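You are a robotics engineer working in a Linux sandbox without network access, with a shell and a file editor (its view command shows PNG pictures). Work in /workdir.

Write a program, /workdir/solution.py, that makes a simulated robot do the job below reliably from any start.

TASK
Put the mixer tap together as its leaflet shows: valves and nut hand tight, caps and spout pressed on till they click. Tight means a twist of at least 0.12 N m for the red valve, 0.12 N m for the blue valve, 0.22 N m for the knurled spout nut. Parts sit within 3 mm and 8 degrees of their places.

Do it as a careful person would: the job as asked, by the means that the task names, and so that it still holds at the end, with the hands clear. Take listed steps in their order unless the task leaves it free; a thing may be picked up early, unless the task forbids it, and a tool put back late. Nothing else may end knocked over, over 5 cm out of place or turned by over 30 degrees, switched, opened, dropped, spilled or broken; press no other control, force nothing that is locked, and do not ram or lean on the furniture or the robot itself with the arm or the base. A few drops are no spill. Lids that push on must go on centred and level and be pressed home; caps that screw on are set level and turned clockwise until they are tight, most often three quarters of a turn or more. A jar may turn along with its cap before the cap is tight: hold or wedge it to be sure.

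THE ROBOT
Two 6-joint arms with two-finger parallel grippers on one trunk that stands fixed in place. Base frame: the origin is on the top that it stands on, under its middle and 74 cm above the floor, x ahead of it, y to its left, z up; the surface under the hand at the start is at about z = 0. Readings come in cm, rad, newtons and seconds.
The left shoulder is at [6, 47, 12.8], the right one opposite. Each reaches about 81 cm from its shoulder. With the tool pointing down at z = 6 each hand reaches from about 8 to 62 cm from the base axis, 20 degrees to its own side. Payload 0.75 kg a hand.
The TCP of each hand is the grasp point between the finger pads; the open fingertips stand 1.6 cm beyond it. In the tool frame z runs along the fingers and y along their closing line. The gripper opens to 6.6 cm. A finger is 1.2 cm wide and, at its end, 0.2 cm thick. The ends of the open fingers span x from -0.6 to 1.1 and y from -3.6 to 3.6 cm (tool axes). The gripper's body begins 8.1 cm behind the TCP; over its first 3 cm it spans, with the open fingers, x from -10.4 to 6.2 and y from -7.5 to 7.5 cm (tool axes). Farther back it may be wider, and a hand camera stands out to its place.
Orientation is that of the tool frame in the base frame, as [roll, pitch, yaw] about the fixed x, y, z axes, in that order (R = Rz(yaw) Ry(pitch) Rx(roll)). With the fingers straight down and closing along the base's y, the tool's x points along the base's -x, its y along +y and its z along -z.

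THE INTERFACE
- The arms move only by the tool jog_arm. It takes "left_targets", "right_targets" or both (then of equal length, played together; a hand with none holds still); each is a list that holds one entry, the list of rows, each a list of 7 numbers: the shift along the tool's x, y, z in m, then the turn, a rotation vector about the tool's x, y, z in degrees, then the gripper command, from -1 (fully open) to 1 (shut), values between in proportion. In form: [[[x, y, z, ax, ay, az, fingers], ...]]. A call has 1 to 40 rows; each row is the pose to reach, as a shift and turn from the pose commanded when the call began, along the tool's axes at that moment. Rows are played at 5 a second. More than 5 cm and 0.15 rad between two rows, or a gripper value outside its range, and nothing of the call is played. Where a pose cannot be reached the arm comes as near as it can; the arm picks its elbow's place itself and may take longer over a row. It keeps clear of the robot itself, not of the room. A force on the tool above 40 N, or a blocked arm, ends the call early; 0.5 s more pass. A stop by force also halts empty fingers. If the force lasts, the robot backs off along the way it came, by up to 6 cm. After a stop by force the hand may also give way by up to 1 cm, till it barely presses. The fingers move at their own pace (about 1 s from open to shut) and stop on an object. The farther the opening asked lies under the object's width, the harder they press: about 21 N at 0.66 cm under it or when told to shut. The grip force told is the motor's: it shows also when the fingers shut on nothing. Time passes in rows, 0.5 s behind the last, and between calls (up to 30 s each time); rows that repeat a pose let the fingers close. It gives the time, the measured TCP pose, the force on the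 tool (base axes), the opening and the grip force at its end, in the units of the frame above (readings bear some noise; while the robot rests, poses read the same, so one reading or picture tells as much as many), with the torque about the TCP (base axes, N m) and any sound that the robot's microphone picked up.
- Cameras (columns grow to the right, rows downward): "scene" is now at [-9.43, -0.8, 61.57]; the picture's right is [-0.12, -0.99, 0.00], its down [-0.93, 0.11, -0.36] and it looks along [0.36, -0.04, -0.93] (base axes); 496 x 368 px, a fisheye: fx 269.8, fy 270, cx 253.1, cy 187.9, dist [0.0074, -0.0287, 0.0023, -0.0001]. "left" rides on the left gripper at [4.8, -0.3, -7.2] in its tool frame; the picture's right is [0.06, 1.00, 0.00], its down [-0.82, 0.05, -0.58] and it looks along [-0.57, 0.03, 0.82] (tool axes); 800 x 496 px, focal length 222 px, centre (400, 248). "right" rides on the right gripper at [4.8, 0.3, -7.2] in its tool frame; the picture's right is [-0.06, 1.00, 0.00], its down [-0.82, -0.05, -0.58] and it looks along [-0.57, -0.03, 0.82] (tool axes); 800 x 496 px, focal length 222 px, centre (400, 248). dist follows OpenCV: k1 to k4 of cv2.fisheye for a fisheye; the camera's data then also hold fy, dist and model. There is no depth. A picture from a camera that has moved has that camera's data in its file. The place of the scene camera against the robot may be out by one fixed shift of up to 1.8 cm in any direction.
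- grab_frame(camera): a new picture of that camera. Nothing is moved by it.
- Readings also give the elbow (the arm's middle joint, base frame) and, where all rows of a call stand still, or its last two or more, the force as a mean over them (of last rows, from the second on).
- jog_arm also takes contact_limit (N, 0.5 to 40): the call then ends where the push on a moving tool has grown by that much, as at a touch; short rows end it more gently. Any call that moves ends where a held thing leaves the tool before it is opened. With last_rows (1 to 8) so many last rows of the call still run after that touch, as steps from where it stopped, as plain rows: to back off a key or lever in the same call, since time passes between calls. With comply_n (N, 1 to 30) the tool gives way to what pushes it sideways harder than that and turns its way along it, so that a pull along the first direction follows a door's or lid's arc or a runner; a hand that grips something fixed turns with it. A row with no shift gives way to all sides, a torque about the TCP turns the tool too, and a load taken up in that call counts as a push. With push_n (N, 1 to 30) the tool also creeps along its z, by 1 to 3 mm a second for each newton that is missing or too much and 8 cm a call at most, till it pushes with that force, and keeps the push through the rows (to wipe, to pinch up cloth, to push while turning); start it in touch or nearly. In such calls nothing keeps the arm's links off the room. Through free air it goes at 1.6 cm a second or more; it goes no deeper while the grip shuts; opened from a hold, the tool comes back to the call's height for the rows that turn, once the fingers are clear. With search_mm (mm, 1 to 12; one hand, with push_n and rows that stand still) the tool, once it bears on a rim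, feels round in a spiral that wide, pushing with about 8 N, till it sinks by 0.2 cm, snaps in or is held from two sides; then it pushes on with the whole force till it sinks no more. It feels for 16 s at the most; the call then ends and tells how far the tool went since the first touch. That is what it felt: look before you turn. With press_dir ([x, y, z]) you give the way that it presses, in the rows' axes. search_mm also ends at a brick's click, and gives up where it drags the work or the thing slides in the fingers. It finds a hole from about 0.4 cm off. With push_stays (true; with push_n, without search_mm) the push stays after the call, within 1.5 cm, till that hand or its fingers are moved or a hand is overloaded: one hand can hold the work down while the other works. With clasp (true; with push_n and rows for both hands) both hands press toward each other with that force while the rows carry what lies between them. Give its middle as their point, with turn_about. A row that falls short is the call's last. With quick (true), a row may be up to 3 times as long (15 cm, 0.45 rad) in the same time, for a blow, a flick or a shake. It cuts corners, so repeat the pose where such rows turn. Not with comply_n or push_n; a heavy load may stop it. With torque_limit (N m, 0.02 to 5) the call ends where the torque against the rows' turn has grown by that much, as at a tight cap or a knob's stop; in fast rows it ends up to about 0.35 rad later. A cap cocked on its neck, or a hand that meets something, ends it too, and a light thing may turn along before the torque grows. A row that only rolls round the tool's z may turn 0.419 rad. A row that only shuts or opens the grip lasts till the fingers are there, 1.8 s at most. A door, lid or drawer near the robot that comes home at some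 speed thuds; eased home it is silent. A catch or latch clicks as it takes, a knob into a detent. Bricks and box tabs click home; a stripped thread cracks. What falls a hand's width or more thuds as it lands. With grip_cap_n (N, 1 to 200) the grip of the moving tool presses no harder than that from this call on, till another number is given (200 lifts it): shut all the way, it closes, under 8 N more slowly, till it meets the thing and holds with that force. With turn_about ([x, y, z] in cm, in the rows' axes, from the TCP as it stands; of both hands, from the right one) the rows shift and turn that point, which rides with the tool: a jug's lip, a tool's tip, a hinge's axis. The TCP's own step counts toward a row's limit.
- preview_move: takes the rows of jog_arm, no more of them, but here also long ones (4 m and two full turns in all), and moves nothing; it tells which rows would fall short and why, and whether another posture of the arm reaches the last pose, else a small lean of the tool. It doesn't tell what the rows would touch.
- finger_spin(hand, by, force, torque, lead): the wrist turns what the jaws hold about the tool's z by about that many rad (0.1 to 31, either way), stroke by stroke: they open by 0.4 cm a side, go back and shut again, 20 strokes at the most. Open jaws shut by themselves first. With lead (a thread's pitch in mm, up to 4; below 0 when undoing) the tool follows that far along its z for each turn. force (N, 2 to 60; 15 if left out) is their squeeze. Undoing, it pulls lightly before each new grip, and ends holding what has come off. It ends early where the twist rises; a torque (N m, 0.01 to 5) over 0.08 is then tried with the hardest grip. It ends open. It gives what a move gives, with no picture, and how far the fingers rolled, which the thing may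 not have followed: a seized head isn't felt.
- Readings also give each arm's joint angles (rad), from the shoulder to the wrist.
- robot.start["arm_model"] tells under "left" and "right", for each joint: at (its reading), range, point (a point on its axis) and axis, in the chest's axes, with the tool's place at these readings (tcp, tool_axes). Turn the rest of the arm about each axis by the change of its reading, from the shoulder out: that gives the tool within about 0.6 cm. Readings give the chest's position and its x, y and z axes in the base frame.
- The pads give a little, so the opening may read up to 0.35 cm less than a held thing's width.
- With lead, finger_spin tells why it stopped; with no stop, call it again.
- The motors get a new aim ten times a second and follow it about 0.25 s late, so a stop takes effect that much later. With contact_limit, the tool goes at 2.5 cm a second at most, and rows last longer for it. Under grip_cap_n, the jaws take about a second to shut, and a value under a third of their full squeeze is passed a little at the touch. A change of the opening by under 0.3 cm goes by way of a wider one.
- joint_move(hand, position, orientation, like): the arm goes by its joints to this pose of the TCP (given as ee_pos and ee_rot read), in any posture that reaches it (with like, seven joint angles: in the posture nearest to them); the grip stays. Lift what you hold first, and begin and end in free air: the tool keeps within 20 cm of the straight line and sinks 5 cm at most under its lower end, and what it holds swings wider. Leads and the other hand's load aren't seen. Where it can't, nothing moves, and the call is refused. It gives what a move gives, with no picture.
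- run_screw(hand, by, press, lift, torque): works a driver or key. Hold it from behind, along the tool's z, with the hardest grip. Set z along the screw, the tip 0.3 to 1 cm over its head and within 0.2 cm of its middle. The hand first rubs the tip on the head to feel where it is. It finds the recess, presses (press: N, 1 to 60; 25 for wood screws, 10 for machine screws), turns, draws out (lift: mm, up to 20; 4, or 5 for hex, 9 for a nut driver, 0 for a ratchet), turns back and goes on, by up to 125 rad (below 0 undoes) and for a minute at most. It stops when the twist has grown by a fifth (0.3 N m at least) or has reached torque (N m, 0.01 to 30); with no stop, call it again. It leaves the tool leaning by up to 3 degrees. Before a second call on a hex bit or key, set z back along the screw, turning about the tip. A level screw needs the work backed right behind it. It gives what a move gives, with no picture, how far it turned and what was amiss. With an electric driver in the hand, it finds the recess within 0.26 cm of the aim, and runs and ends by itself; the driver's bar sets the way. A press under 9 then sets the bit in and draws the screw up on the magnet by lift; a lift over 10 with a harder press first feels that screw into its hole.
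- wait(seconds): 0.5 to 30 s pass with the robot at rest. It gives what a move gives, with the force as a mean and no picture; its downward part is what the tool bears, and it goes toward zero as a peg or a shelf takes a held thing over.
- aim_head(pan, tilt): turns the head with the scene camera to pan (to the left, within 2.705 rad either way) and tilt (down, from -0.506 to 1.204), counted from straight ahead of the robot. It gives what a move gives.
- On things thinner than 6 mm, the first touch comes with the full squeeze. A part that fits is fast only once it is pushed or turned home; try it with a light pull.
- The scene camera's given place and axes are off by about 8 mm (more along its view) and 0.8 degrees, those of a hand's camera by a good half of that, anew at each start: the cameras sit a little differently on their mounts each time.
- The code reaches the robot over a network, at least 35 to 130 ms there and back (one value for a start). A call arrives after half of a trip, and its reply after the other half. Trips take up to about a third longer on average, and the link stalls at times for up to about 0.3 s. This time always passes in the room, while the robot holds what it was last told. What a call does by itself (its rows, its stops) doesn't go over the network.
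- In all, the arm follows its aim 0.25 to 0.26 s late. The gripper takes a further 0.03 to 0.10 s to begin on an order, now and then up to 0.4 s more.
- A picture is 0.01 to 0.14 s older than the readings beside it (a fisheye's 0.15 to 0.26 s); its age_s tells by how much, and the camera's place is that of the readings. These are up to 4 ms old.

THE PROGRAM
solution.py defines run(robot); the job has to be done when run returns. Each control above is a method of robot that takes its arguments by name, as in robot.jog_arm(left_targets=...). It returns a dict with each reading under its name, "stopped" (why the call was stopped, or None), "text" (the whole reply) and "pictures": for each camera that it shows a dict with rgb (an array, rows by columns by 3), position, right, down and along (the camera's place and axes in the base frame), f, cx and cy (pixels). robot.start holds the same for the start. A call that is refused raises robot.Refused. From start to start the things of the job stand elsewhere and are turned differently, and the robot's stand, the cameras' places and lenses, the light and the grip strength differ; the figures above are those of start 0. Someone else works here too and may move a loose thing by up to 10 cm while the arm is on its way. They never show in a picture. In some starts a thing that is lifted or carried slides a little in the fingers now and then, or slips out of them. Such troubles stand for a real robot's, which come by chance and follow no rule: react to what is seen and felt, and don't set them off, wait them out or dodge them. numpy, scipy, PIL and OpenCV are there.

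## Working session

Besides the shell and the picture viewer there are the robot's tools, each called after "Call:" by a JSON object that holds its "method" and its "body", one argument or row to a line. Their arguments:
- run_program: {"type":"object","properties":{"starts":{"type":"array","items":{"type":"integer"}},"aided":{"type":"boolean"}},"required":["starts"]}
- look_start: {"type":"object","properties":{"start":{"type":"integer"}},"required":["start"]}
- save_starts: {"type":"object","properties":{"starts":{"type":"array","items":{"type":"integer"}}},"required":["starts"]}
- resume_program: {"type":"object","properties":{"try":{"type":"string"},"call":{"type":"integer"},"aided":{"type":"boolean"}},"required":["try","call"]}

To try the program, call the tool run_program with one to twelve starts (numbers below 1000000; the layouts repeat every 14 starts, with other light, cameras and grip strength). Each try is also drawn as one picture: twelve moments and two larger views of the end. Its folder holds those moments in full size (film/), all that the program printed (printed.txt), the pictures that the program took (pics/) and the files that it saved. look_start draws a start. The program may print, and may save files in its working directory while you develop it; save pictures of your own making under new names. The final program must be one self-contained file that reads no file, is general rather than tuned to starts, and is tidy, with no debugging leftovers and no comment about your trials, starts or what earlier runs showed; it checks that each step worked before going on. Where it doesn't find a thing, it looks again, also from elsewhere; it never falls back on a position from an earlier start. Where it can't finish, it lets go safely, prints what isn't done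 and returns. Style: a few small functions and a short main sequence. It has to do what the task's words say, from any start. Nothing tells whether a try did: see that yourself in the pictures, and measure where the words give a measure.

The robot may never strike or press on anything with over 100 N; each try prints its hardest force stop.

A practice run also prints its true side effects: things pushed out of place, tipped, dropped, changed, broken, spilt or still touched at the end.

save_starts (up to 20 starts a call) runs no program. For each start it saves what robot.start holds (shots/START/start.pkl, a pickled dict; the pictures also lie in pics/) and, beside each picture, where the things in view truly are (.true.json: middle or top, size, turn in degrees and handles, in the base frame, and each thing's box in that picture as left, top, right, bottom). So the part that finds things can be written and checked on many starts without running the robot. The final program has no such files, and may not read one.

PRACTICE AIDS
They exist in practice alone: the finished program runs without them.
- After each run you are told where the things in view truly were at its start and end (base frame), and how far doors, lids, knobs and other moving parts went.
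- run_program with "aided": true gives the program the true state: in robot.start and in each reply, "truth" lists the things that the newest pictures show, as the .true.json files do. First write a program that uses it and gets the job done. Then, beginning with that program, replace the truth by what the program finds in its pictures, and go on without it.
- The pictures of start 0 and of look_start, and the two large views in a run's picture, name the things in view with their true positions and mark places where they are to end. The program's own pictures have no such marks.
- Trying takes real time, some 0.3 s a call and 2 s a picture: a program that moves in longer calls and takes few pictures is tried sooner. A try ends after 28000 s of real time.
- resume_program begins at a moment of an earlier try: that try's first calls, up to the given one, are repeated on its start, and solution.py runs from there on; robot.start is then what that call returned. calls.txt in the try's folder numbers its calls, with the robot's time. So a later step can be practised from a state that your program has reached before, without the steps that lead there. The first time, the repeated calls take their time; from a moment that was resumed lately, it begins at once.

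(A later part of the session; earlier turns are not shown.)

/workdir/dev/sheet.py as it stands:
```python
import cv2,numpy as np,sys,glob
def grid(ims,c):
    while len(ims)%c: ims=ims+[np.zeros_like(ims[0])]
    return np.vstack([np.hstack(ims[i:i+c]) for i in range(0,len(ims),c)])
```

```bash
cd /workdir; cat > dev/kin.py <<'E'
import numpy as np
from scipy.spatial.transform import Rotation as Rot
SIDE={'left':-1,'right':1}
L1,A1,L2,L3=30.586,0.1960,30.0,19.975
DOWN=np.diag([-1.,1,-1])
def rz(a): c,s=np.cos(a),np.sin(a); return np.array([[c,-s,0],[s,c,0],[0,0,1.]])
def ry(a): c,s=np.cos(a),np.sin(a); return np.array([[c,0,s],[0,1.,0],[-s,0,c]])
def rx(a): c,s=np.cos(a),np.sin(a); return np.array([[1.,0,0],[0,c,-s],[0,s,c]])
def Rof(r): return Rot.from_euler('xyz', r).as_matrix()
def rotv(R): return Rot.from_matrix(R).as_rotvec()
def expv(v): return Rot.from_rotvec(v).as_matrix()
def O(tilt=0,yaw=0): return rz(np.radians(yaw))@ry(-np.radians(tilt))@DOWN
def fk(h,q):
    s=SIDE[h]; S=np.array([6,-47*s,12.8]); B=rz(s*q[0])
    E=S+L1*(B@ry(q[1]+A1))[:,2]; F=B@ry(q[1]+q[2]); W=E+L2*F[:,2]
    R=F@rz(s*q[3])@ry(q[4])@rz(s*q[5])
    return W+L3*R[:,2],R
def ik(h,p,R):
    s=SIDE[h]; w=np.array(p)-L3*R[:,2]-[6,-47*s,12.8]
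    a=np.arctan2(w[1],w[0]); d=np.linalg.norm(w)
    if d>=L1+L2: return None
    up=np.arctan2(np.hypot(w[0],w[1]),w[2])
    t1=up-np.arccos((L1*L1+d*d-L2*L2)/(2*L1*d)); t2=up+np.arccos((L2*L2+d*d-L1*L1)/(2*L2*d))
    M=(rz(a)@ry(t2)).T@R
    return np.array([s*a,t1-A1,t2-t1+A1,s*np.arctan2(M[1,2],M[0,2]),np.arccos(M[2,2]),s*np.arctan2(M[2,1],-M[2,0])])
def jac(h,q):
    p,R=fk(h,q); J=np.zeros((6,6))
    for i in range(6):
        d=np.zeros(6); d[i]=1e-5; p2,R2=fk(h,q+d); J[:3,i]=(p2-p)/1e-5; J[3:,i]=rotv(R2@R.T)/1e-5
    return J
def q6(r,h): return np.array(r[h+'_joint angles'])[[0,1,3,4,5,6]]
def pose(r,h): return np.array(r[h+'_ee_pos']),Rof(r[h+'_ee_rot'])
E
cat > dev/probe.py <<'E'
import pickle, time
from kin import *
class P:
    def __init__(s,robot):
        s.robot=robot; s.r=robot.start; s.log=[]; s.g={'left':-1,'right':-1}
        s.cmd={h:pose(s.r,h) for h in SIDE}; s.rec('start',None,{},s.r)
    def rec(s,name,h,kw,r,tag=''):
        s.r=r; s.log.append(dict(name=name,hand=h,kw=kw,r=dict(r),cmd=dict(s.cmd),tag=tag,wall=time.time())); return r
    def jm(s,h,p,R,tag=''):
        q=ik(h,p,R); like=[q[0],q[1],0,*q[2:]]
        r=s.robot.joint_move(hand=h,position=[float(x) for x in p],orientation=[float(x) for x in Rot.from_matrix(R).as_euler('xyz')],like=[float(x) for x in like])
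        s.cmd[h]=(np.array(p,float),R); return s.rec('jm',h,{},r,tag)
    def go(s,h,p,R=None,g=None,step=3,hold=0,tag='',**kw):
        p0,R0=s.cmd[h]
        if R is None: R=R0
        if g is not None: s.g[h]=g
        d=R0.T@(np.array(p)-p0)/100; rv=rotv(R0.T@R)
        n=int(max(np.linalg.norm(d)*100/step,np.linalg.norm(rv)/0.13))+1
        rows=[[float(x) for x in list(d*(i+1)/n)+list(np.degrees(rv)*(i+1)/n)+[s.g[h]]] for i in range(n)]
        rows+=[rows[-1]]*hold
        r=s.robot.jog_arm(**{h+'_targets':[rows]},**kw); s.cmd[h]=(np.array(p,float),R)
        return s.rec('jog',h,kw,r,tag)
    def by(s,h,d,**kw): return s.go(h,s.cmd[h][0]+d,**kw)
    def call(s,name,h=None,tag='',**kw): return s.rec(name,h,kw,getattr(s.robot,name)(**kw),tag)
    def pic(s,c,tag=''):
        prev=s.r
        r=s.robot.grab_frame(camera=c); s.rec('pic',c,{},{**{k:v for k,v in prev.items() if k not in('pictures',)},**r},tag); return r['pictures'][c]
    def save(s): pickle.dump(s.log,open('log.pkl','wb'))
E
cat > solution.py <<'E'
import sys; sys.path.insert(0,'/workdir/dev')
from probe import *
def run(robot):
    P_=P(robot); h='right'
    try:
        P_.go('left',[30,30,25])
        P_.jm(h,[33,-12,20],DOWN)
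        for t in (0.5,0.5,1,2,4): P_.call('wait',h,seconds=t)
        for ax in range(3):
            for d in [0.2]*7+[-0.2]*12+[0.2]*5:
                v=np.zeros(3); v[ax]=d; P_.by(h,v,tag='step')
        for t in (0.5,2): P_.call('wait',h,seconds=t)
        rng=np.random.default_rng(0)
        for i in range(40):
            while True:
                p=np.array([rng.uniform(12,46),rng.uniform(-35,-3),rng.uniform(20,28)]); R=O(rng.uniform(-15,25),rng.uniform(-40,90))
                q=ik(h,p,R)
                if q is not None and q[2]>0.4 and q[4]<2.1 and not(p[0]>36 and p[1]<-12) and not (p[0]<22 and p[1]>-15): break
            P_.go(h,p,R,tag='far'); P_.call('wait',h,seconds=0.5)
    finally: P_.save()
E
```

```text
(no output)
```

Call:
{"method": "run_program", "body": {
  "starts": [0,1,2]
}}

```text
start 0: the program ran to its end; ended at 216 s after 161 calls; force stops 0; side effects: none; picture: runs/005_start0/film.png
truly, at the start (base frame, cm): cover plate middle [5.1, -15.7, 0.7], turned -164.0 degrees; valve seat middle [20.8, -32.0, 0.7], turned -116.0 degrees; seal ring middle [42.8, 27.4, 1.7], turned -94.0 degrees; valve seat middle [19.4, -5.2, 0.7], turned -65.0 degrees; seal ring middle [42.6, 22.2, 1.7], turned -95.0 degrees; flow limiter middle [23.1, 6.5, 0.7], turned 135.0 degrees; seal ring middle [42.2, 14.8, 1.7], turned -90.0 degrees; valve shroud middle [5.0, 23.1, 2.5], turned -180.0 degrees; cross handle middle [27.6, 26.6, 1.0], turned 172.0 degrees; valve shroud middle [27.3, 18.2, 2.5], turned -65.0 degrees; cross handle middle [44.6, -1.9, 1.0], turned 100.0 degrees; red valve middle [11.2, -3.1, 3.3], turned -10.0 degrees; red index cap middle [0.3, -29.4, 0.6], turned -83.0 degrees; blue valve middle [49.5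, -16.4, 3.3], turned 79.0 degrees; blue index cap middle [13.0, -26.8, 0.6], turned -113.0 degrees; knurled spout nut middle [40.2, -34.2, 1.6], turned -13.0 degrees
truly, at the end (base frame, cm): cover plate middle [5.1, -15.7, 0.7], turned -164.0 degrees; valve seat middle [20.8, -32.0, 0.7], turned -116.0 degrees; seal ring middle [42.8, 27.4, 1.7], turned -94.0 degrees; valve seat middle [19.4, -5.2, 0.7], turned -65.0 degrees; seal ring middle [42.6, 22.2, 1.7], turned -95.0 degrees; flow limiter middle [23.1, 6.5, 0.7], turned 135.0 degrees; seal ring middle [42.2, 14.8, 1.7], turned -90.0 degrees; valve shroud middle [5.0, 23.1, 2.5], turned -180.0 degrees; cross handle middle [27.6, 26.6, 1.0], turned 172.0 degrees; valve shroud middle [27.3, 18.2, 2.5], turned -65.0 degrees; cross handle middle [44.6, -1.9, 1.0], turned 100.0 degrees; red valve middle [11.2, -3.1, 3.3], turned -10.0 degrees; red index cap middle [0.3, -29.4, 0.6], turned -83.0 degrees; blue valve middle [49.5, -16.4, 3.3], turned 79.0 degrees; blue index cap middle [13.0, -26.8, 0.6], turned -113.0 degrees; knurled spout nut middle [40.2, -34.2, 1.6], turned -13.0 degrees

start 1: the program ran to its end; ended at 205 s after 161 calls; force stops 0; side effects: none; picture: runs/005_start1/film.png
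truly, at the start (base frame, cm): cover plate middle [16.2, -14.2, 0.7], turned 162.0 degrees; valve seat middle [53.2, 6.8, 0.7], turned 165.0 degrees; seal ring middle [47.2, 27.2, 1.7], turned -90.0 degrees; valve seat middle [62.4, 30.4, 0.7], turned 131.0 degrees; seal ring middle [47.2, 21.0, 1.7], turned -90.0 degrees; flow limiter middle [47.3, 3.0, 0.7], turned 166.0 degrees; seal ring middle [47.2, 14.8, 1.7], turned -90.0 degrees; valve shroud middle [25.4, 21.1, 2.5], turned 59.0 degrees; cross handle middle [26.2, 9.3, 1.0], turned 77.0 degrees; valve shroud middle [38.5, 19.0, 2.5], turned -120.0 degrees; cross handle middle [16.7, 24.6, 1.0], turned -49.0 degrees; red valve middle [11.7, -12.1, 4.6], turned -139.0 degrees; red index cap middle [29.0, -35.8, 0.6], turned -32.0 degrees; blue valve middle [49.2, -1.7, 3.3], turned -108.0 degrees; blue index cap middle [47.5, -13.4, 0.6], turned -92.0 degrees; knurled spout nut middle [40.1, -40.9, 1.6], turned -4.0 degrees
truly, at the end (base frame, cm): cover plate middle [16.2, -14.2, 0.7], turned 162.0 degrees; valve seat middle [53.2, 6.8, 0.7], turned 165.0 degrees; seal ring middle [47.2, 27.2, 1.7], turned -90.0 degrees; valve seat middle [62.4, 30.4, 0.7], turned 131.0 degrees; seal ring middle [47.2, 21.0, 1.7], turned -90.0 degrees; flow limiter middle [47.3, 3.0, 0.7], turned 166.0 degrees; seal ring middle [47.2, 14.8, 1.7], turned -90.0 degrees; valve shroud middle [25.4, 21.1, 2.5], turned 59.0 degrees; cross handle middle [26.2, 9.3, 1.0], turned 77.0 degrees; valve shroud middle [38.5, 19.0, 2.5], turned -120.0 degrees; cross handle middle [16.7, 24.6, 1.0], turned -49.0 degrees; red valve middle [11.7, -12.1, 4.6], turned -139.0 degrees; red index cap middle [29.0, -35.8, 0.6], turned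 -32.0 degrees; blue valve middle [49.2, -1.7, 3.3], turned -108.0 degrees; blue index cap middle [47.5, -13.4, 0.6], turned -92.0 degrees; knurled spout nut middle [40.1, -40.9, 1.6], turned -4.0 degrees

start 2: the program ran to its end; ended at 211 s after 161 calls; force stops 0; side effects: none; picture: runs/005_start2/film.png
truly, at the start (base frame, cm): cover plate middle [7.4, -13.3, 0.7], turned 6.0 degrees; valve seat middle [44.8, -23.9, 0.7], turned 150.0 degrees; seal ring middle [42.2, 22.2, 1.7], turned -90.0 degrees; valve seat middle [42.6, -12.9, 0.7], turned 20.0 degrees; seal ring middle [42.2, 14.9, 1.7], turned -89.0 degrees; flow limiter middle [17.1, 3.4, 0.7], turned -96.0 degrees; seal ring middle [42.2, 9.8, 1.7], turned -90.0 degrees; valve shroud middle [24.3, -5.8, 2.5], turned 177.0 degrees; cross handle middle [31.6, 15.9, 1.0], turned 94.0 degrees; valve shroud middle [13.0, 12.2, 2.5], turned -175.0 degrees; cross handle middle [21.2, 15.9, 1.0], turned 39.0 degrees; red valve middle [21.4, -44.6, 3.3], turned -148.0 degrees; red index cap middle [15.4, -22.1, 0.6], turned -174.0 degrees; blue valve middle [43.6, -19.0, 3.3], turned 41.0 degrees; blue index cap middle [18.3, -46.0, 0.6], turned 57.0 degrees; knurled spout nut middle [4.0, -29.9, 1.6], turned 123.0 degrees
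truly, at the end (base frame, cm): cover plate middle [7.4, -13.3, 0.7], turned 6.0 degrees; seal ring middle [42.2, 22.2, 1.7], turned -90.0 degrees; seal ring middle [42.2, 14.9, 1.7], turned -89.0 degrees; flow limiter middle [17.1, 3.4, 0.7], turned -96.0 degrees; seal ring middle [42.2, 9.8, 1.7], turned -90.0 degrees; valve shroud middle [24.3, -5.8, 2.5], turned 177.0 degrees; cross handle middle [31.6, 15.9, 1.0], turned 94.0 degrees; valve shroud middle [13.0, 12.2, 2.5], turned -175.0 degrees; cross handle middle [21.2, 15.9, 1.0], turned 39.0 degrees; red valve middle [21.4, -44.6, 3.3], turned -148.0 degrees; red index cap middle [15.4, -22.1, 0.6], turned -174.0 degrees; blue valve middle [43.6, -19.0, 3.3], turned 41.0 degrees; blue index cap middle [18.3, -46.0, 0.6], turned 57.0 degrees; knurled spout nut middle [4.0, -29.9, 1.6], turned 123.0 degrees; swan neck spout middle [42.9, -31.5, 9.1], turned 90.0 degrees; mixer tap leaflet middle [59.2, -2.3, 13.3], turned -85.0 degrees
```

```bash
ls /workdir/runs
```

```text
002_start1
003_start0
004_start0
005_start0
005_start1
005_start2
```

```bash
cd /workdir; cat > dev/an1.py <<'E'
import sys; sys.path.insert(0,'/workdir/dev')
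from kin import *; import pickle
np.set_printoptions(precision=2,suppress=True,linewidth=200)
for k in range(3):
    L=pickle.load(open(f'runs/005_start{k}/log.pkl','rb')); print(k,L[0]['wall']%1000,L[-1]['wall']%1000)
L=pickle.load(open(f'runs/005_start0/log.pkl','rb')); h='right'
for e in L[:86]:
    r=e['r']; p,R=pose(r,h); q=ik(h,p,R); qc=ik(h,*e['cmd'][h])
    print(e['name'],r['time'],e['cmd'][h][0],p-e['cmd'][h][0],(q-qc)*1000,r[h+'_contact_force']) if L.index(e)<12 or L.index(e)%2 else None
print('fk err',np.std([fk(h,q6(e['r'],h))[0]-pose(e['r'],h)[0] for e in L],0),np.mean([fk(h,q6(e['r'],h))[0]-pose(e['r'],h)[0] for e in L],0))
E
sed -i 's/for e in L\[:86\]:/for i,e in enumerate(L[:82]):/; s/L.index(e)/i/g' dev/an1.py; python3 dev/an1.py
```

```text
0 981.057341337204 154.86868810653687
1 982.4920675754547 150.79716897010803
2 981.1085305213928 152.3907036781311
start 0.0 [ 33.19 -25.56  28.36] [0. 0. 0.] [0. 0. 0. 0. 0. 0.] [0.2, -0.8, 0.7]
jog 2.6 [ 33.19 -25.56  28.36] [-0.05 -0.04  0.04] [ 0.18 -0.02 -1.3  -0.34  4.13  0.09] [-2.2, -1.7, -3.4]
jm 3.8 [ 33. -12.  20.] [-0.14 -0.41 -0.55] [-2.38  2.27 15.17 -1.77  6.   -4.1 ] [-4.0, -6.8, -2.1]
wait 4.9 [ 33. -12.  20.] [-0.09 -0.29 -0.58] [-1.8   5.28 11.69 -1.34  4.28 -4.5 ] [-3.9, -5.5, -2.2]
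wait 6.1 [ 33. -12.  20.] [-0.08 -0.27 -0.56] [-0.99  5.18 11.16 -2.9   3.69 -3.66] [-3.5, -5.0, -1.5]
wait 7.7 [ 33. -12.  20.] [-0.08 -0.23 -0.55] [-0.99  5.18 10.81 -1.67  2.46 -3.66] [-3.1, -4.7, -0.6]
wait 10.3 [ 33. -12.  20.] [-0.06 -0.19 -0.54] [-0.99  5.17 10.46 -1.25  0.63 -4.64] [-2.7, -3.1, -1.0]
wait 15.0 [ 33. -12.  20.] [-0.05 -0.14 -0.51] [-0.48  6.84  6.99 -1.24  2.43 -4.13] [-1.8, -2.3, -0.7]
jog 15.8 [ 33.2 -12.   20. ] [-0.24 -0.13 -0.53] [ 3.05  2.83 13.57 -1.24 -0.15 -0.6 ] [-2.8, -4.8, -1.7]
jog 16.6 [ 33.4 -12.   20. ] [-0.25 -0.08 -0.57] [ 3.9   4.03 13.11 -1.24 -0.89  3.24] [-5.3, -6.5, -2.9]
jog 17.5 [ 33.6 -12.   20. ] [-0.24 -0.05 -0.61] [ 4.13  5.09 12.85 -1.29 -1.69  3.48] [-4.8, -6.3, -2.8]
jog 18.3 [ 33.8 -12.   20. ] [-0.24 -0.12 -0.62] [ 3.16  2.99 16.3  -1.37 -3.04  2.51] [-4.8, -5.9, -3.3]
jog 20.0 [ 34.2 -12.   20. ] [-0.2  -0.07 -0.68] [ 2.89  4.69 15.71 -0.87 -4.95  1.23] [-5.0, -6.2, -3.7]
jog 21.7 [ 34.2 -12.   20. ] [-0.02 -0.11 -0.59] [-0.78  7.75  8.11 -0.93 -0.41 -2.43] [-2.1, -1.6, -0.1]
jog 23.4 [ 33.8 -12.   20. ] [ 0.15  0.05 -0.65] [-1.28 17.04 -3.76 -1.45  2.96 -2.94] [3.1, 2.6, 2.4]
jog 25.0 [ 33.4 -12.   20. ] [ 0.22  0.03 -1.11] [-2.67 24.63  0.44 -1.78 -0.24 -4.4 ] [3.4, 4.8, 2.5]
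jog 26.7 [ 33. -12.  20.] [ 0.19  0.05 -1.54] [-1.45 34.52  0.41 -2.79  2.89 -3.33] [5.6, 5.7, 2.8]
jog 28.4 [ 32.6 -12.   20. ] [ 0.24  0.02 -1.69] [-3.14 38.05  0.53 -2.03  3.47 -5.11] [5.5, 7.1, 2.5]
jog 30.1 [ 32.2 -12.   20. ] [ 0.24  0.11 -1.73] [-2.11 40.71 -1.8  -1.68  3.16 -4.08] [6.2, 7.3, 2.6]
jog 31.8 [ 32.2 -12.   20. ] [ 0.    0.09 -1.75] [ 2.28 34.49  8.13 -2.3  -1.14  0.35] [1.0, 2.3, -0.8]
jog 33.4 [ 32.6 -12.   20. ] [-0.14 -0.02 -1.59] [ 3.33 25.26 16.19 -2.34 -3.59  1.46] [-2.2, -2.3, -3.5]
jog 35.1 [ 33. -12.  20.] [-0.21 -0.03 -1.25] [ 3.82 15.41 19.12 -1.01 -6.86  4.25] [-4.1, -3.5, -3.9]
jog 36.8 [ 33.  -11.6  20. ] [-0.09 -0.26 -0.77] [-1.61  4.53 19.05 -0.73 -4.52 -1.29] [-3.8, -4.7, -3.3]
jog 38.5 [ 33.  -11.2  20. ] [ 0.03 -0.31 -0.71] [-4.23  3.51 18.51 -1.09 -5.75 -5.89] [-4.7, -7.0, -3.2]
jog 40.2 [ 33.  -10.8  20. ] [-0.02 -0.28 -0.61] [-2.22  2.21 17.09 -2.59 -4.23 -4.88] [-5.0, -7.0, -3.3]
jog 41.9 [ 33.  -10.8  20. ] [-0.05  0.   -0.64] [ 1.74  9.41  7.2  -1.92 -2.33  0.08] [0.2, -0.5, 1.0]
jog 43.6 [ 33.  -11.2  20. ] [-0.07  0.19 -0.98] [ 4.48 20.63  1.8  -1.55 -0.36  2.77] [3.2, 4.4, 2.7]
jog 45.3 [ 33.  -11.6  20. ] [ 0.04  0.27 -1.35] [ 4.08 32.71 -3.69 -2.54  2.44  2.27] [3.5, 6.5, 2.2]
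jog 46.9 [ 33. -12.  20.] [ 0.07  0.35 -1.77] [ 4.09 44.47 -6.79 -1.2   4.99  3.08] [5.4, 7.5, 2.2]
jog 48.6 [ 33.  -12.4  20. ] [ 0.02  0.27 -1.75] [ 4.06 40.92 -1.67 -1.43  3.4   3.06] [5.0, 7.7, 1.7]
jog 50.3 [ 33.  -12.8  20. ] [ 0.04  0.27 -1.67] [ 4.22 40.75 -3.68 -2.45  4.95  3.27] [4.9, 7.1, 2.2]
jog 52.0 [ 33.  -12.8  20. ] [ 0.07  0.05 -1.63] [ 0.71 34.06  4.9  -2.76  1.65 -0.01] [1.8, 3.7, -0.7]
jog 53.7 [ 33.  -12.4  20. ] [ 0.06 -0.19 -1.44] [-2.77 21.4  16.87 -2.15 -4.84 -4.57] [-0.8, -2.7, -3.8]
jog 55.4 [ 33. -12.  20.] [-0.03 -0.21 -0.94] [-1.5   9.78 17.04 -1.92 -4.78 -3.18] [-3.7, -5.8, -3.2]
jog 57.1 [ 33.  -12.   20.4] [-0.03 -0.19 -0.94] [-1.23  9.97 16.76 -1.92 -4.69 -2.93] [-3.4, -5.8, -3.7]
jog 58.8 [ 33.  -12.   20.8] [-0.03 -0.2  -0.95] [-1.36  9.27 18.13 -1.92 -5.36 -3.09] [-4.2, -5.3, -3.0]
jog 60.5 [ 33.  -12.   21.2] [-0.02 -0.18 -0.94] [-1.27  9.68 17.19 -1.92 -4.83 -3.02] [-3.7, -4.5, -2.9]
jog 62.1 [ 33.  -12.   21.2] [-0.03 -0.14 -0.69] [-0.1   9.33  9.36 -2.87  1.35 -1.88] [-1.4, -2.6, -0.9]
jog 63.9 [ 33.  -12.   20.8] [ 0.07 -0.03 -0.36] [-0.52  8.94 -1.16 -2.54  3.66 -2.21] [1.8, 2.7, 2.5]
jog 65.5 [ 33.  -12.   20.4] [ 0.08  0.   -0.45] [-0.72 11.64 -2.15 -1.57  3.96 -2.38] [1.5, 2.4, 3.0]
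jog 67.2 [ 33. -12.  20.] [ 0.06 -0.02 -0.56] [-0.08 11.94  1.09 -2.82  2.   -3.71] [1.8, 3.2, 3.6]
jog 68.9 [ 33.  -12.   19.6] [ 0.06  0.   -0.47] [-0.08 12.06 -2.1  -2.2   4.28 -3.69] [2.6, 2.8, 3.1]
jog 70.6 [ 33.  -12.   19.2] [ 0.07 -0.01 -0.46] [-0.39 12.13 -2.53 -2.21  4.64 -3.97] [2.1, 2.6, 2.8]
jog 72.3 [ 33.  -12.   19.2] [ 0.06 -0.01 -0.68] [-0.22 12.2   4.7  -2.2  -2.66 -3.78] [0.8, 0.8, 1.6]
jog 74.0 [ 33.  -12.   19.6] [-0.04 -0.15 -1.04] [-0.2  12.39 16.53 -2.55 -6.09 -3.84] [-2.7, -3.7, -1.7]
jog 75.7 [ 33. -12.  20.] [-0.04 -0.15 -0.99] [-0.2  11.92 15.56 -2.55 -4.64 -3.88] [-3.5, -4.9, -3.6]
wait 79.5 [ 33. -12.  20.] [ 0.   -0.07 -0.87] [-0.01 13.43  9.27 -2.11 -2.06 -3.68] [-2.7, -4.4, -1.4]
fk err [0.02 0.02 0.03] [-0.   -0.   -0.01]
```

```bash
cd /workdir
python3 - <<'E'
import re
s=open('dev/probe.py').read()
s=s.replace("s.r=r; s.log.append(dict(name=name,hand=h,kw=kw,r=dict(r),","s.r=r; s.log.append(dict(name=name,hand=h,kw=kw,r=pack(r),")
s=s.replace("class P:","""import cv2
def pack(r):
    r=dict(r); r['pictures']={c:{**{k:v for k,v in p.items() if k!='rgb'},'png':cv2.imencode('.png',p['rgb'])[1]} for c,p in r.get('pictures',{}).items()}
    return r
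def unpack(p): return {**p,'rgb':cv2.imdecode(p['png'],1)}
class P:""")
open('dev/probe.py','w').write(s)
E
cat > solution.py <<'E'
import sys; sys.path.insert(0,'/workdir/dev')
from probe import *
def run(robot):
    P_=P(robot)
    try:
        rings=np.array([t['centre'] for t in robot.start['truth'] if t['name']=='seal ring'])
        jx=5*round((rings[:,0].mean()-7.2)/5); jy=5*round((rings[:,1].mean()-23+2)/5)-2
        print(jx,jy)
        rng=np.random.default_rng(int(robot.start['left_ee_pos'][0]*100))
        home={'left':[25,38,28],'right':[25,-40,28]}
        for h in SIDE:
            P_.go(h,P_.cmd[h][0]*[1,1,0]+[0,0,28]); P_.jm(h,home[h],O(0,SIDE[h]*20))
        P_.call('aim_head',pan=0,tilt=1.0); P_.pic('scene','survey')
        for h,s in SIDE.items():
            for g in (1,0.5,0,-0.5,-1):
                P_.go(h,home[h],g=g,hold=5); P_.pic(h,'fingers')
            for p,yaw in (([20,-30*s,24],0),([30,-30*s,26],0),([30,-15*s,24],0),([18,-15*s,22],0),([18,-18*s,22],s*80),([12,-25*s,22],s*130),([25,-15*s,22],s*60)):
                P_.go(h,p,O(-10,yaw),hold=1); P_.pic(h,'survey')
            P_.go(h,[jx-3,jy-8*s,22],DOWN)
            for i in range(16):
                while True:
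                    p=np.array([jx+rng.uniform(-5,3),jy+rng.uniform(-10,10),rng.uniform(11,19)]); R=O(rng.uniform(-15,25),s*rng.uniform(-50,90))
                    q=ik(h,p,R)
                    if q is not None and q[2]>0.4 and q[4]<2.1 and abs(q[5])<2.9: break
                P_.go(h,p,R,hold=1); P_.pic(h,'jig')
            P_.go(h,[jx-3,jy-8*s,28],DOWN); P_.go(h,home[h],O(0,s*20))
    finally: P_.save()
E
```

```text
(no output)
```

Call:
{"method": "run_program", "body": {
  "starts": [0,2,3,4,7,10],
  "aided": true
}}

```text
start 0: the program ran to its end; ended at 153 s after 124 calls; force stops 0; side effects: none; picture: runs/006_start0/film.png
truly, at the start (base frame, cm): cover plate middle [5.1, -15.7, 0.7], turned -164.0 degrees; valve seat middle [20.8, -32.0, 0.7], turned -116.0 degrees; seal ring middle [42.8, 27.4, 1.7], turned -94.0 degrees; valve seat middle [19.4, -5.2, 0.7], turned -65.0 degrees; seal ring middle [42.6, 22.2, 1.7], turned -95.0 degrees; flow limiter middle [23.1, 6.5, 0.7], turned 135.0 degrees; seal ring middle [42.2, 14.8, 1.7], turned -90.0 degrees; valve shroud middle [5.0, 23.1, 2.5], turned -180.0 degrees; cross handle middle [27.6, 26.6, 1.0], turned 172.0 degrees; valve shroud middle [27.3, 18.2, 2.5], turned -65.0 degrees; cross handle middle [44.6, -1.9, 1.0], turned 100.0 degrees; red valve middle [11.2, -3.1, 3.3], turned -10.0 degrees; red index cap middle [0.3, -29.4, 0.6], turned -83.0 degrees; blue valve middle [49.5, -16.4, 3.3], turned 79.0 degrees; blue index cap middle [13.0, -26.8, 0.6], turned -113.0 degrees; knurled spout nut middle [40.2, -34.2, 1.6], turned -13.0 degrees
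truly, at the end (base frame, cm): cover plate middle [5.1, -15.7, 0.7], turned -164.0 degrees; valve seat middle [20.8, -32.0, 0.7], turned -116.0 degrees; seal ring middle [42.8, 27.4, 1.7], turned -94.0 degrees; valve seat middle [19.4, -5.2, 0.7], turned -65.0 degrees; seal ring middle [42.6, 22.2, 1.7], turned -95.0 degrees; flow limiter middle [23.1, 6.5, 0.7], turned 135.0 degrees; seal ring middle [42.2, 14.8, 1.7], turned -90.0 degrees; valve shroud middle [5.0, 23.1, 2.5], turned -180.0 degrees; cross handle middle [27.6, 26.6, 1.0], turned 172.0 degrees; valve shroud middle [27.3, 18.2, 2.5], turned -65.0 degrees; cross handle middle [44.6, -1.9, 1.0], turned 100.0 degrees; red valve middle [11.2, -3.1, 3.3], turned -10.0 degrees; red index cap middle [0.3, -29.4, 0.6], turned -83.0 degrees; blue valve middle [49.5, -16.4, 3.3], turned 79.0 degrees; blue index cap middle [13.0, -26.8, 0.6], turned -113.0 degrees; knurled spout nut middle [40.2, -34.2, 1.6], turned -13.0 degrees
35 -2

start 2: the program ran to its end; ended at 153 s after 124 calls; force stops 0; side effects: none; picture: runs/006_start2/film.png
truly, at the start (base frame, cm): cover plate middle [7.4, -13.3, 0.7], turned 6.0 degrees; valve seat middle [44.8, -23.9, 0.7], turned 150.0 degrees; seal ring middle [42.2, 22.2, 1.7], turned -90.0 degrees; valve seat middle [42.6, -12.9, 0.7], turned 20.0 degrees; seal ring middle [42.2, 14.9, 1.7], turned -89.0 degrees; flow limiter middle [17.1, 3.4, 0.7], turned -96.0 degrees; seal ring middle [42.2, 9.8, 1.7], turned -90.0 degrees; valve shroud middle [24.3, -5.8, 2.5], turned 177.0 degrees; cross handle middle [31.6, 15.9, 1.0], turned 94.0 degrees; valve shroud middle [13.0, 12.2, 2.5], turned -175.0 degrees; cross handle middle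 [21.2, 15.9, 1.0], turned 39.0 degrees; red valve middle [21.4, -44.6, 3.3], turned -148.0 degrees; red index cap middle [15.4, -22.1, 0.6], turned -174.0 degrees; blue valve middle [43.6, -19.0, 3.3], turned 41.0 degrees; blue index cap middle [18.3, -46.0, 0.6], turned 57.0 degrees; knurled spout nut middle [4.0, -29.9, 1.6], turned 123.0 degrees
truly, at the end (base frame, cm): cover plate middle [7.4, -13.3, 0.7], turned 6.0 degrees; valve seat middle [44.8, -23.9, 0.7], turned 150.0 degrees; seal ring middle [42.2, 22.2, 1.7], turned -90.0 degrees; valve seat middle [42.6, -12.9, 0.7], turned 20.0 degrees; flow limiter middle [17.1, 3.4, 0.7], turned -96.0 degrees; seal ring middle [42.2, 9.8, 1.7], turned -90.0 degrees; valve shroud middle [24.3, -5.8, 2.5], turned 177.0 degrees; cross handle middle [31.6, 15.9, 1.0], turned 94.0 degrees; valve shroud middle [13.0, 12.2, 2.5], turned -175.0 degrees; cross handle middle [21.2, 15.9, 1.0], turned 39.0 degrees; red valve middle [21.4, -44.6, 3.3], turned -148.0 degrees; red index cap middle [15.4, -22.1, 0.6], turned -174.0 degrees; blue valve middle [43.6, -19.0, 3.3], turned 41.0 degrees; blue index cap middle [18.3, -46.0, 0.6], turned 57.0 degrees; knurled spout nut middle [4.0, -29.9, 1.6], turned 123.0 degrees; swan neck spout middle [42.9, -31.5, 9.1], turned 90.0 degrees
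35 -7

start 3: the program ran to its end; ended at 156 s after 124 calls; force stops 0; side effects: none; picture: runs/006_start3/film.png
truly, at the start (base frame, cm): cover plate middle [20.0, -12.6, 0.7], turned 65.0 degrees; valve seat middle [51.3, -0.5, 0.7], turned 178.0 degrees; seal ring middle [46.9, 27.7, 1.7], turned -92.0 degrees; valve seat middle [53.4, 15.3, 0.7], turned 105.0 degrees; seal ring middle [47.4, 16.8, 1.7], turned -98.0 degrees; valve shroud middle [28.5, 12.5, 2.5], turned 105.0 degrees; cross handle middle [18.6, 28.1, 1.0], turned 147.0 degrees; valve shroud middle [21.5, 5.0, 2.5], turned -146.0 degrees; cross handle middle [30.1, 23.7, 1.0], turned -76.0 degrees; red valve middle [23.6, -20.9, 3.3], turned -36.0 degrees; red index cap middle [28.7, -44.7, 0.6], turned -164.0 degrees; blue valve middle [17.5, -28.9, 3.3], turned -111.0 degrees; blue index cap middle [49.4, -11.5, 0.6], turned 159.0 degrees; knurled spout nut middle [36.9, -35.6, 1.6], turned 137.0 degrees; swan neck spout middle [47.9, -26.5, 9.1], turned 90.0 degrees; mixer tap leaflet middle [67.1, -3.9, 13.3], turned -92.0 degrees
truly, at the end (base frame, cm): cover plate middle [20.0, -12.6, 0.7], turned 65.0 degrees; valve seat middle [51.3, -0.5, 0.7], turned 178.0 degrees; seal ring middle [46.9, 27.7, 1.7], turned -92.0 degrees; valve seat middle [53.4, 15.3, 0.7], turned 105.0 degrees; seal ring middle [47.0, 22.4, 1.7], turned -90.0 degrees; flow limiter middle [12.9, 8.8, 0.7], turned 61.0 degrees; seal ring middle [47.4, 16.8, 1.7], turned -98.0 degrees; valve shroud middle [28.5, 12.5, 2.5], turned 105.0 degrees; cross handle middle [18.6, 28.1, 1.0], turned 147.0 degrees; valve shroud middle [21.5, 5.0, 2.5], turned -146.0 degrees; cross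 handle middle [30.1, 23.7, 1.0], turned -76.0 degrees; red valve middle [23.6, -20.9, 3.3], turned -36.0 degrees; red index cap middle [28.7, -44.7, 0.6], turned -164.0 degrees; blue valve middle [17.5, -28.9, 3.3], turned -111.0 degrees; blue index cap middle [49.4, -11.5, 0.6], turned 159.0 degrees; knurled spout nut middle [36.9, -35.6, 1.6], turned 137.0 degrees
40 -2

start 4: the program ran to its end; ended at 144 s after 124 calls; force stops 0; side effects: none; picture: runs/006_start4/film.png
truly, at the start (base frame, cm): cover plate middle [24.7, 1.0, 0.7], turned -78.0 degrees; valve seat middle [33.3, -20.4, 0.7], turned -112.0 degrees; seal ring middle [47.4, 27.2, 1.7], turned -80.0 degrees; valve seat middle [47.1, -16.9, 0.7], turned -34.0 degrees; seal ring middle [46.9, 21.5, 1.7], turned -86.0 degrees; flow limiter middle [41.7, 23.7, 0.7], turned -55.0 degrees; seal ring middle [46.8, 15.8, 1.7], turned -99.0 degrees; valve shroud middle [15.3, -2.8, 2.5], turned 67.0 degrees; cross handle middle [33.5, 27.2, 1.0], turned 77.0 degrees; valve shroud middle [33.2, 18.7, 2.5], turned 91.0 degrees; cross handle middle [21.0, 19.7, 1.0], turned -98.0 degrees; red valve middle [44.6, -41.2, 3.3], turned 161.0 degrees; red index cap middle [54.3, -34.8, 0.6], turned -46.0 degrees; blue valve middle [33.9, -36.4, 3.3], turned 9.0 degrees; blue index cap middle [14.9, -35.9, 0.6], turned 38.0 degrees; knurled spout nut middle [12.1, -11.8, 1.6], turned -54.0 degrees
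truly, at the end (base frame, cm): cover plate middle [24.7, 1.0, 0.7], turned -78.0 degrees; seal ring middle [47.4, 27.2, 1.7], turned -80.0 degrees; valve seat middle [47.1, -16.9, 0.7], turned -34.0 degrees; seal ring middle [46.9, 21.5, 1.7], turned -86.0 degrees; flow limiter middle [41.7, 23.7, 0.7], turned -55.0 degrees; seal ring middle [46.8, 15.8, 1.7], turned -99.0 degrees; valve shroud middle [15.3, -2.8, 2.5], turned 67.0 degrees; cross handle middle [33.5, 27.2, 1.0], turned 77.0 degrees; valve shroud middle [33.2, 18.7, 2.5], turned 91.0 degrees; cross handle middle [21.0, 19.7, 1.0], turned -98.0 degrees; red valve middle [44.6, -41.2, 3.3], turned 161.0 degrees; red index cap middle [54.3, -34.8, 0.6], turned -46.0 degrees; blue valve middle [33.9, -36.4, 3.3], turned 9.0 degrees; blue index cap middle [14.9, -35.9, 0.6], turned 38.0 degrees; knurled spout nut middle [12.1, -11.8, 1.6], turned -54.0 degrees; swan neck spout middle [47.9, -26.5, 9.1], turned 90.0 degrees
40 -2

start 7: the program ran to its end; ended at 142 s after 124 calls; force stops 0; side effects: none; picture: runs/006_start7/film.png
truly, at the start (base frame, cm): cover plate middle [14.9, -14.1, 0.7], turned 120.0 degrees; valve seat middle [42.5, -24.4, 0.7], turned -47.0 degrees; valve seat middle [42.9, -6.7, 0.7], turned -170.0 degrees; seal ring middle [42.2, 16.0, 1.7], turned -90.0 degrees; flow limiter middle [49.1, -4.9, 0.7], turned 25.0 degrees; seal ring middle [41.8, 10.0, 1.7], turned -86.0 degrees; valve shroud middle [9.0, 6.2, 2.5], turned 121.0 degrees; cross handle middle [19.5, 3.1, 1.0], turned -4.0 degrees; valve shroud middle [33.7, 22.9, 2.5], turned -138.0 degrees; cross handle middle [50.1, 28.3, 1.0], turned 118.0 degrees; red valve middle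 [12.5, -31.3, 3.3], turned 108.0 degrees; red index cap middle [30.0, -37.9, 0.6], turned -18.0 degrees; blue valve middle [18.5, -27.3, 3.3], turned 10.0 degrees; blue index cap middle [7.4, -31.8, 0.6], turned -160.0 degrees; knurled spout nut middle [48.5, -41.8, 1.6], turned 8.0 degrees; swan neck spout middle [42.9, -31.5, 9.1], turned 90.0 degrees
truly, at the end (base frame, cm): cover plate middle [14.9, -14.1, 0.7], turned 120.0 degrees; valve seat middle [42.5, -24.4, 0.7], turned -47.0 degrees; seal ring middle [42.2, 22.2, 1.7], turned -90.0 degrees; valve seat middle [42.9, -6.7, 0.7], turned -170.0 degrees; seal ring middle [42.2, 16.0, 1.7], turned -90.0 degrees; flow limiter middle [49.1, -4.9, 0.7], turned 25.0 degrees; seal ring middle [41.8, 10.0, 1.7], turned -86.0 degrees; valve shroud middle [9.0, 6.2, 2.5], turned 121.0 degrees; cross handle middle [19.5, 3.1, 1.0], turned -4.0 degrees; valve shroud middle [33.7, 22.9, 2.5], turned -138.0 degrees; cross handle middle [50.1, 28.3, 1.0], turned 118.0 degrees; red valve middle [12.5, -31.3, 3.3], turned 108.0 degrees; red index cap middle [30.0, -37.9, 0.6], turned -18.0 degrees; blue valve middle [18.5, -27.3, 3.3], turned 10.0 degrees; blue index cap middle [7.4, -31.8, 0.6], turned -160.0 degrees; knurled spout nut middle [48.5, -41.8, 1.6], turned 8.0 degrees
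35 -12

start 10: the program ran to its end; ended at 142 s after 124 calls; force stops 0; side effects: none; picture: runs/006_start10/film.png
truly, at the start (base frame, cm): cover plate middle [27.4, -19.2, 0.7], turned -91.0 degrees; seal ring middle [46.8, 16.2, 1.7], turned -94.0 degrees; valve seat middle [54.2, 9.1, 0.7], turned -20.0 degrees; seal ring middle [46.9, 10.9, 1.7], turned -91.0 degrees; seal ring middle [46.6, 4.2, 1.7], turned -93.0 degrees; valve shroud middle [34.8, 2.9, 2.5], turned 35.0 degrees; cross handle middle [17.1, -13.7, 1.0], turned 171.0 degrees; valve shroud middle [24.8, 1.2, 2.5], turned -75.0 degrees; cross handle middle [27.6, 17.9, 1.0], turned 6.0 degrees; red valve middle [24.9, -47.5, 3.3], turned 45.0 degrees; red index cap middle [18.9, -29.7, 0.6], turned 80.0 degrees; blue valve middle [26.7, -7.6, 4.6], turned -17.0 degrees; blue index cap middle [52.2, -22.3, 0.6], turned 174.0 degrees; knurled spout nut middle [42.6, -51.7, 1.6], turned -177.0 degrees; swan neck spout middle [47.9, -36.5, 9.1], turned 90.0 degrees; peg tip middle [25.2, 26.5, 1.0], turned -90.0 degrees
truly, at the end (base frame, cm): cover plate middle [27.4, -19.2, 0.7], turned -91.0 degrees; valve seat middle [52.6, -14.3, 0.7], turned -13.0 degrees; seal ring middle [46.8, 16.2, 1.7], turned -94.0 degrees; valve seat middle [54.2, 9.1, 0.7], turned -20.0 degrees; seal ring middle [46.9, 10.9, 1.7], turned -91.0 degrees; flow limiter middle [47.1, -16.3, 0.7], turned 18.0 degrees; seal ring middle [46.6, 4.2, 1.7], turned -93.0 degrees; valve shroud middle [34.8, 2.9, 2.5], turned 35.0 degrees; cross handle middle [17.1, -13.7, 1.0], turned 171.0 degrees; valve shroud middle [24.8, 1.2, 2.5], turned -75.0 degrees; cross handle middle [27.6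, 17.9, 1.0], turned 6.0 degrees; red valve middle [24.9, -47.5, 3.3], turned 45.0 degrees; red index cap middle [18.9, -29.7, 0.6], turned 80.0 degrees; blue valve middle [26.7, -7.6, 4.6], turned -17.0 degrees; blue index cap middle [52.2, -22.3, 0.6], turned 174.0 degrees; knurled spout nut middle [42.6, -51.7, 1.6], turned -177.0 degrees
40 -12
```

```bash
ls /workdir/runs; df -h /workdir
```

```text
002_start1
003_start0
004_start0
005_start0
005_start1
005_start2
006_start0
006_start10
006_start2
006_start3
006_start4
006_start7
Filesystem      Size  Used Avail Use% Mounted on
/dev/vda        252G  1.8G   80G   3% /
```

```bash
cd /workdir; cat > dev/data.py <<'E'
import sys; sys.path.insert(0,'/workdir/dev')
from probe import *
from sheet import grid
import glob
np.set_printoptions(precision=2,suppress=True,linewidth=200)
def load(run): return pickle.load(open(f'/workdir/runs/{run}/log.pkl','rb'))
def pics(run,tag=None,hand=None):
    out=[]
    for e in load(run):
        if e['name']=='pic' and (tag is None or e['tag']==tag) and (hand is None or e['hand']==hand):
            p=unpack(e['r']['pictures'][e['hand']]); p['e']=e; p['hand']=e['hand']; out.append(p)
    return out
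def save(name,rgb): cv2.imwrite(f'/workdir/tmp/{name}.png',rgb[:,:,::-1])
def zoom(im,x0,y0,x1,y1,k,ticks=20):
    z=cv2.resize(np.ascontiguousarray(im[y0:y1,x0:x1]),None,fx=k,fy=k,interpolation=cv2.INTER_CUBIC)
    if ticks:
        for x in range(-(-x0//ticks)*ticks,x1,ticks):
            X=int((x-x0+.5)*k); cv2.line(z,(X,0),(X,6),(255,0,255),1); cv2.putText(z,str(x),(X-12,18),0,0.35,(255,0,255),1)
        for y in range(-(-y0//ticks)*ticks,y1,ticks):
            Y=int((y-y0+.5)*k); cv2.line(z,(0,Y),(6,Y),(255,0,255),1); cv2.putText(z,str(y),(8,Y+4),0,0.35,(255,0,255),1)
    return z
E
python3 - <<'E'
import sys; sys.path.insert(0,'/workdir/dev')
from data import *
f=lambda n: cv2.imread(f'runs/004_start0/pics/{n}.png')[::-1,::-1,::-1]
a=zoom(f('020_right'),270,140,420,270,4); b=zoom(f('023_right'),330,190,480,320,4); c=zoom(f('015_right'),440,320,590,450,4)
d=zoom(f('018_right'),400,0,550,130,4); e=zoom(f('018_right'),220,85,370,215,4); g=zoom(f('028_right'),250,130,400,260,4)
save('a',grid([a,b,c,d,e,g],3))
E
```

```text
(no output)
```

View /workdir/tmp/a.png

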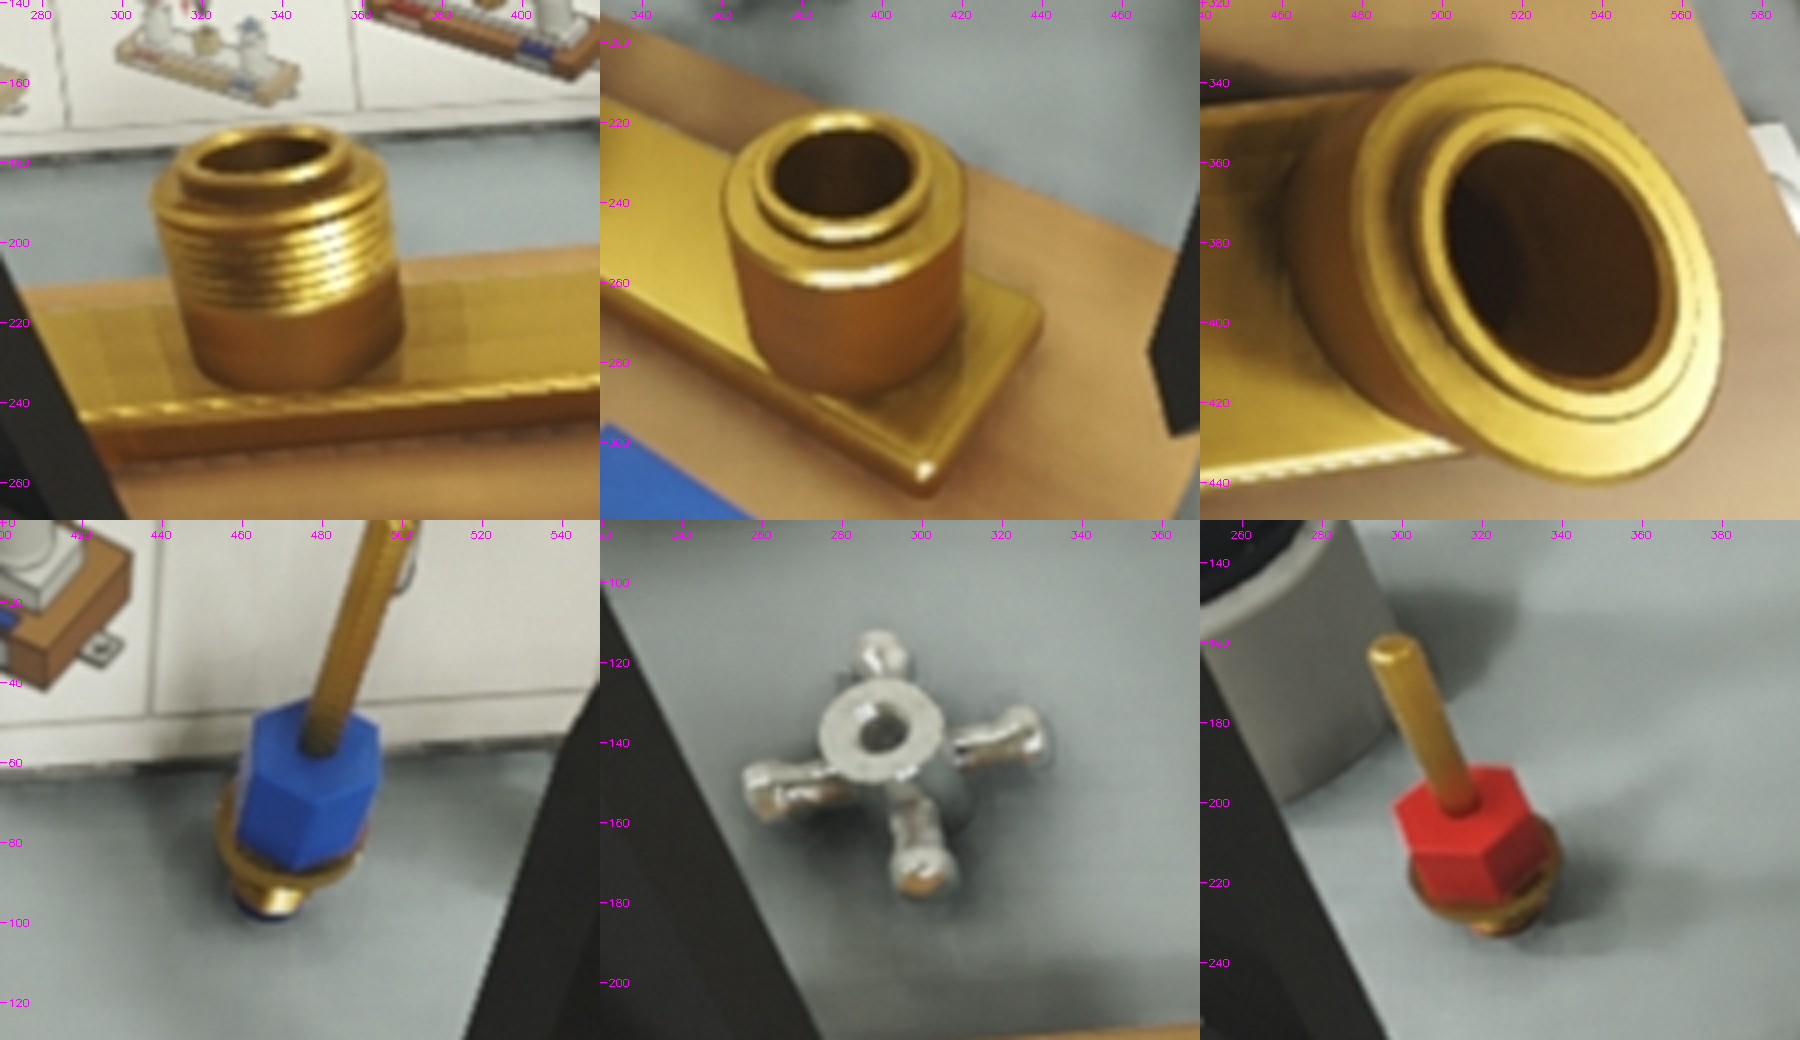

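```bash
cd /workdir; cat > dev/geo0.py <<'E'
from data import *
def cam(p): return np.array(p['position']),np.column_stack([p['right'],p['down'],p['along']])
def proj(p,X):
    c,R=cam(p); Y=(X-c)@R
    if 'dist' in p:
        r=np.hypot(Y[...,0],Y[...,1]); t=np.arctan2(r,Y[...,2]); k=p['dist']; td=t*(1+k[0]*t**2+k[1]*t**4+k[2]*t**6+k[3]*t**8)
        return np.stack([p['f']*td*Y[...,0]/r+p['cx'],p['fy']*td*Y[...,1]/r+p['cy']],-1)
    return Y[...,:2]/Y[...,2:]*p['f']+[p['cx'],p['cy']]
def top(p,z,x0,x1,y0,y1,k):
    xs=np.arange(x1,x0,-1/k); ys=np.arange(y1,y0,-1/k); X=np.stack([*np.meshgrid(xs,ys,indexing='ij'),np.full((len(xs),len(ys)),z)],-1)
    uv=proj(p,X).astype('f4'); im=cv2.remap(p['rgb'],uv[...,0],uv[...,1],cv2.INTER_CUBIC)
    for x in range(int(x0),int(x1),2): cv2.putText(im,str(x),(0,int((x1-x)*k)+3),0,.35,(255,0,255))
    for y in range(int(y0),int(y1),2): cv2.putText(im,str(y),(int((y1-y)*k)-5,10),0,.35,(255,0,255))
    return im
if __name__=='__main__':
    P=pics('006_start0','survey')
    save('a',grid([top(P[i],2.5,24,50,-32,32,14) for i in (0,3,4,11)],2))
E
python3 dev/geo0.py
```

```text
(no output)
```

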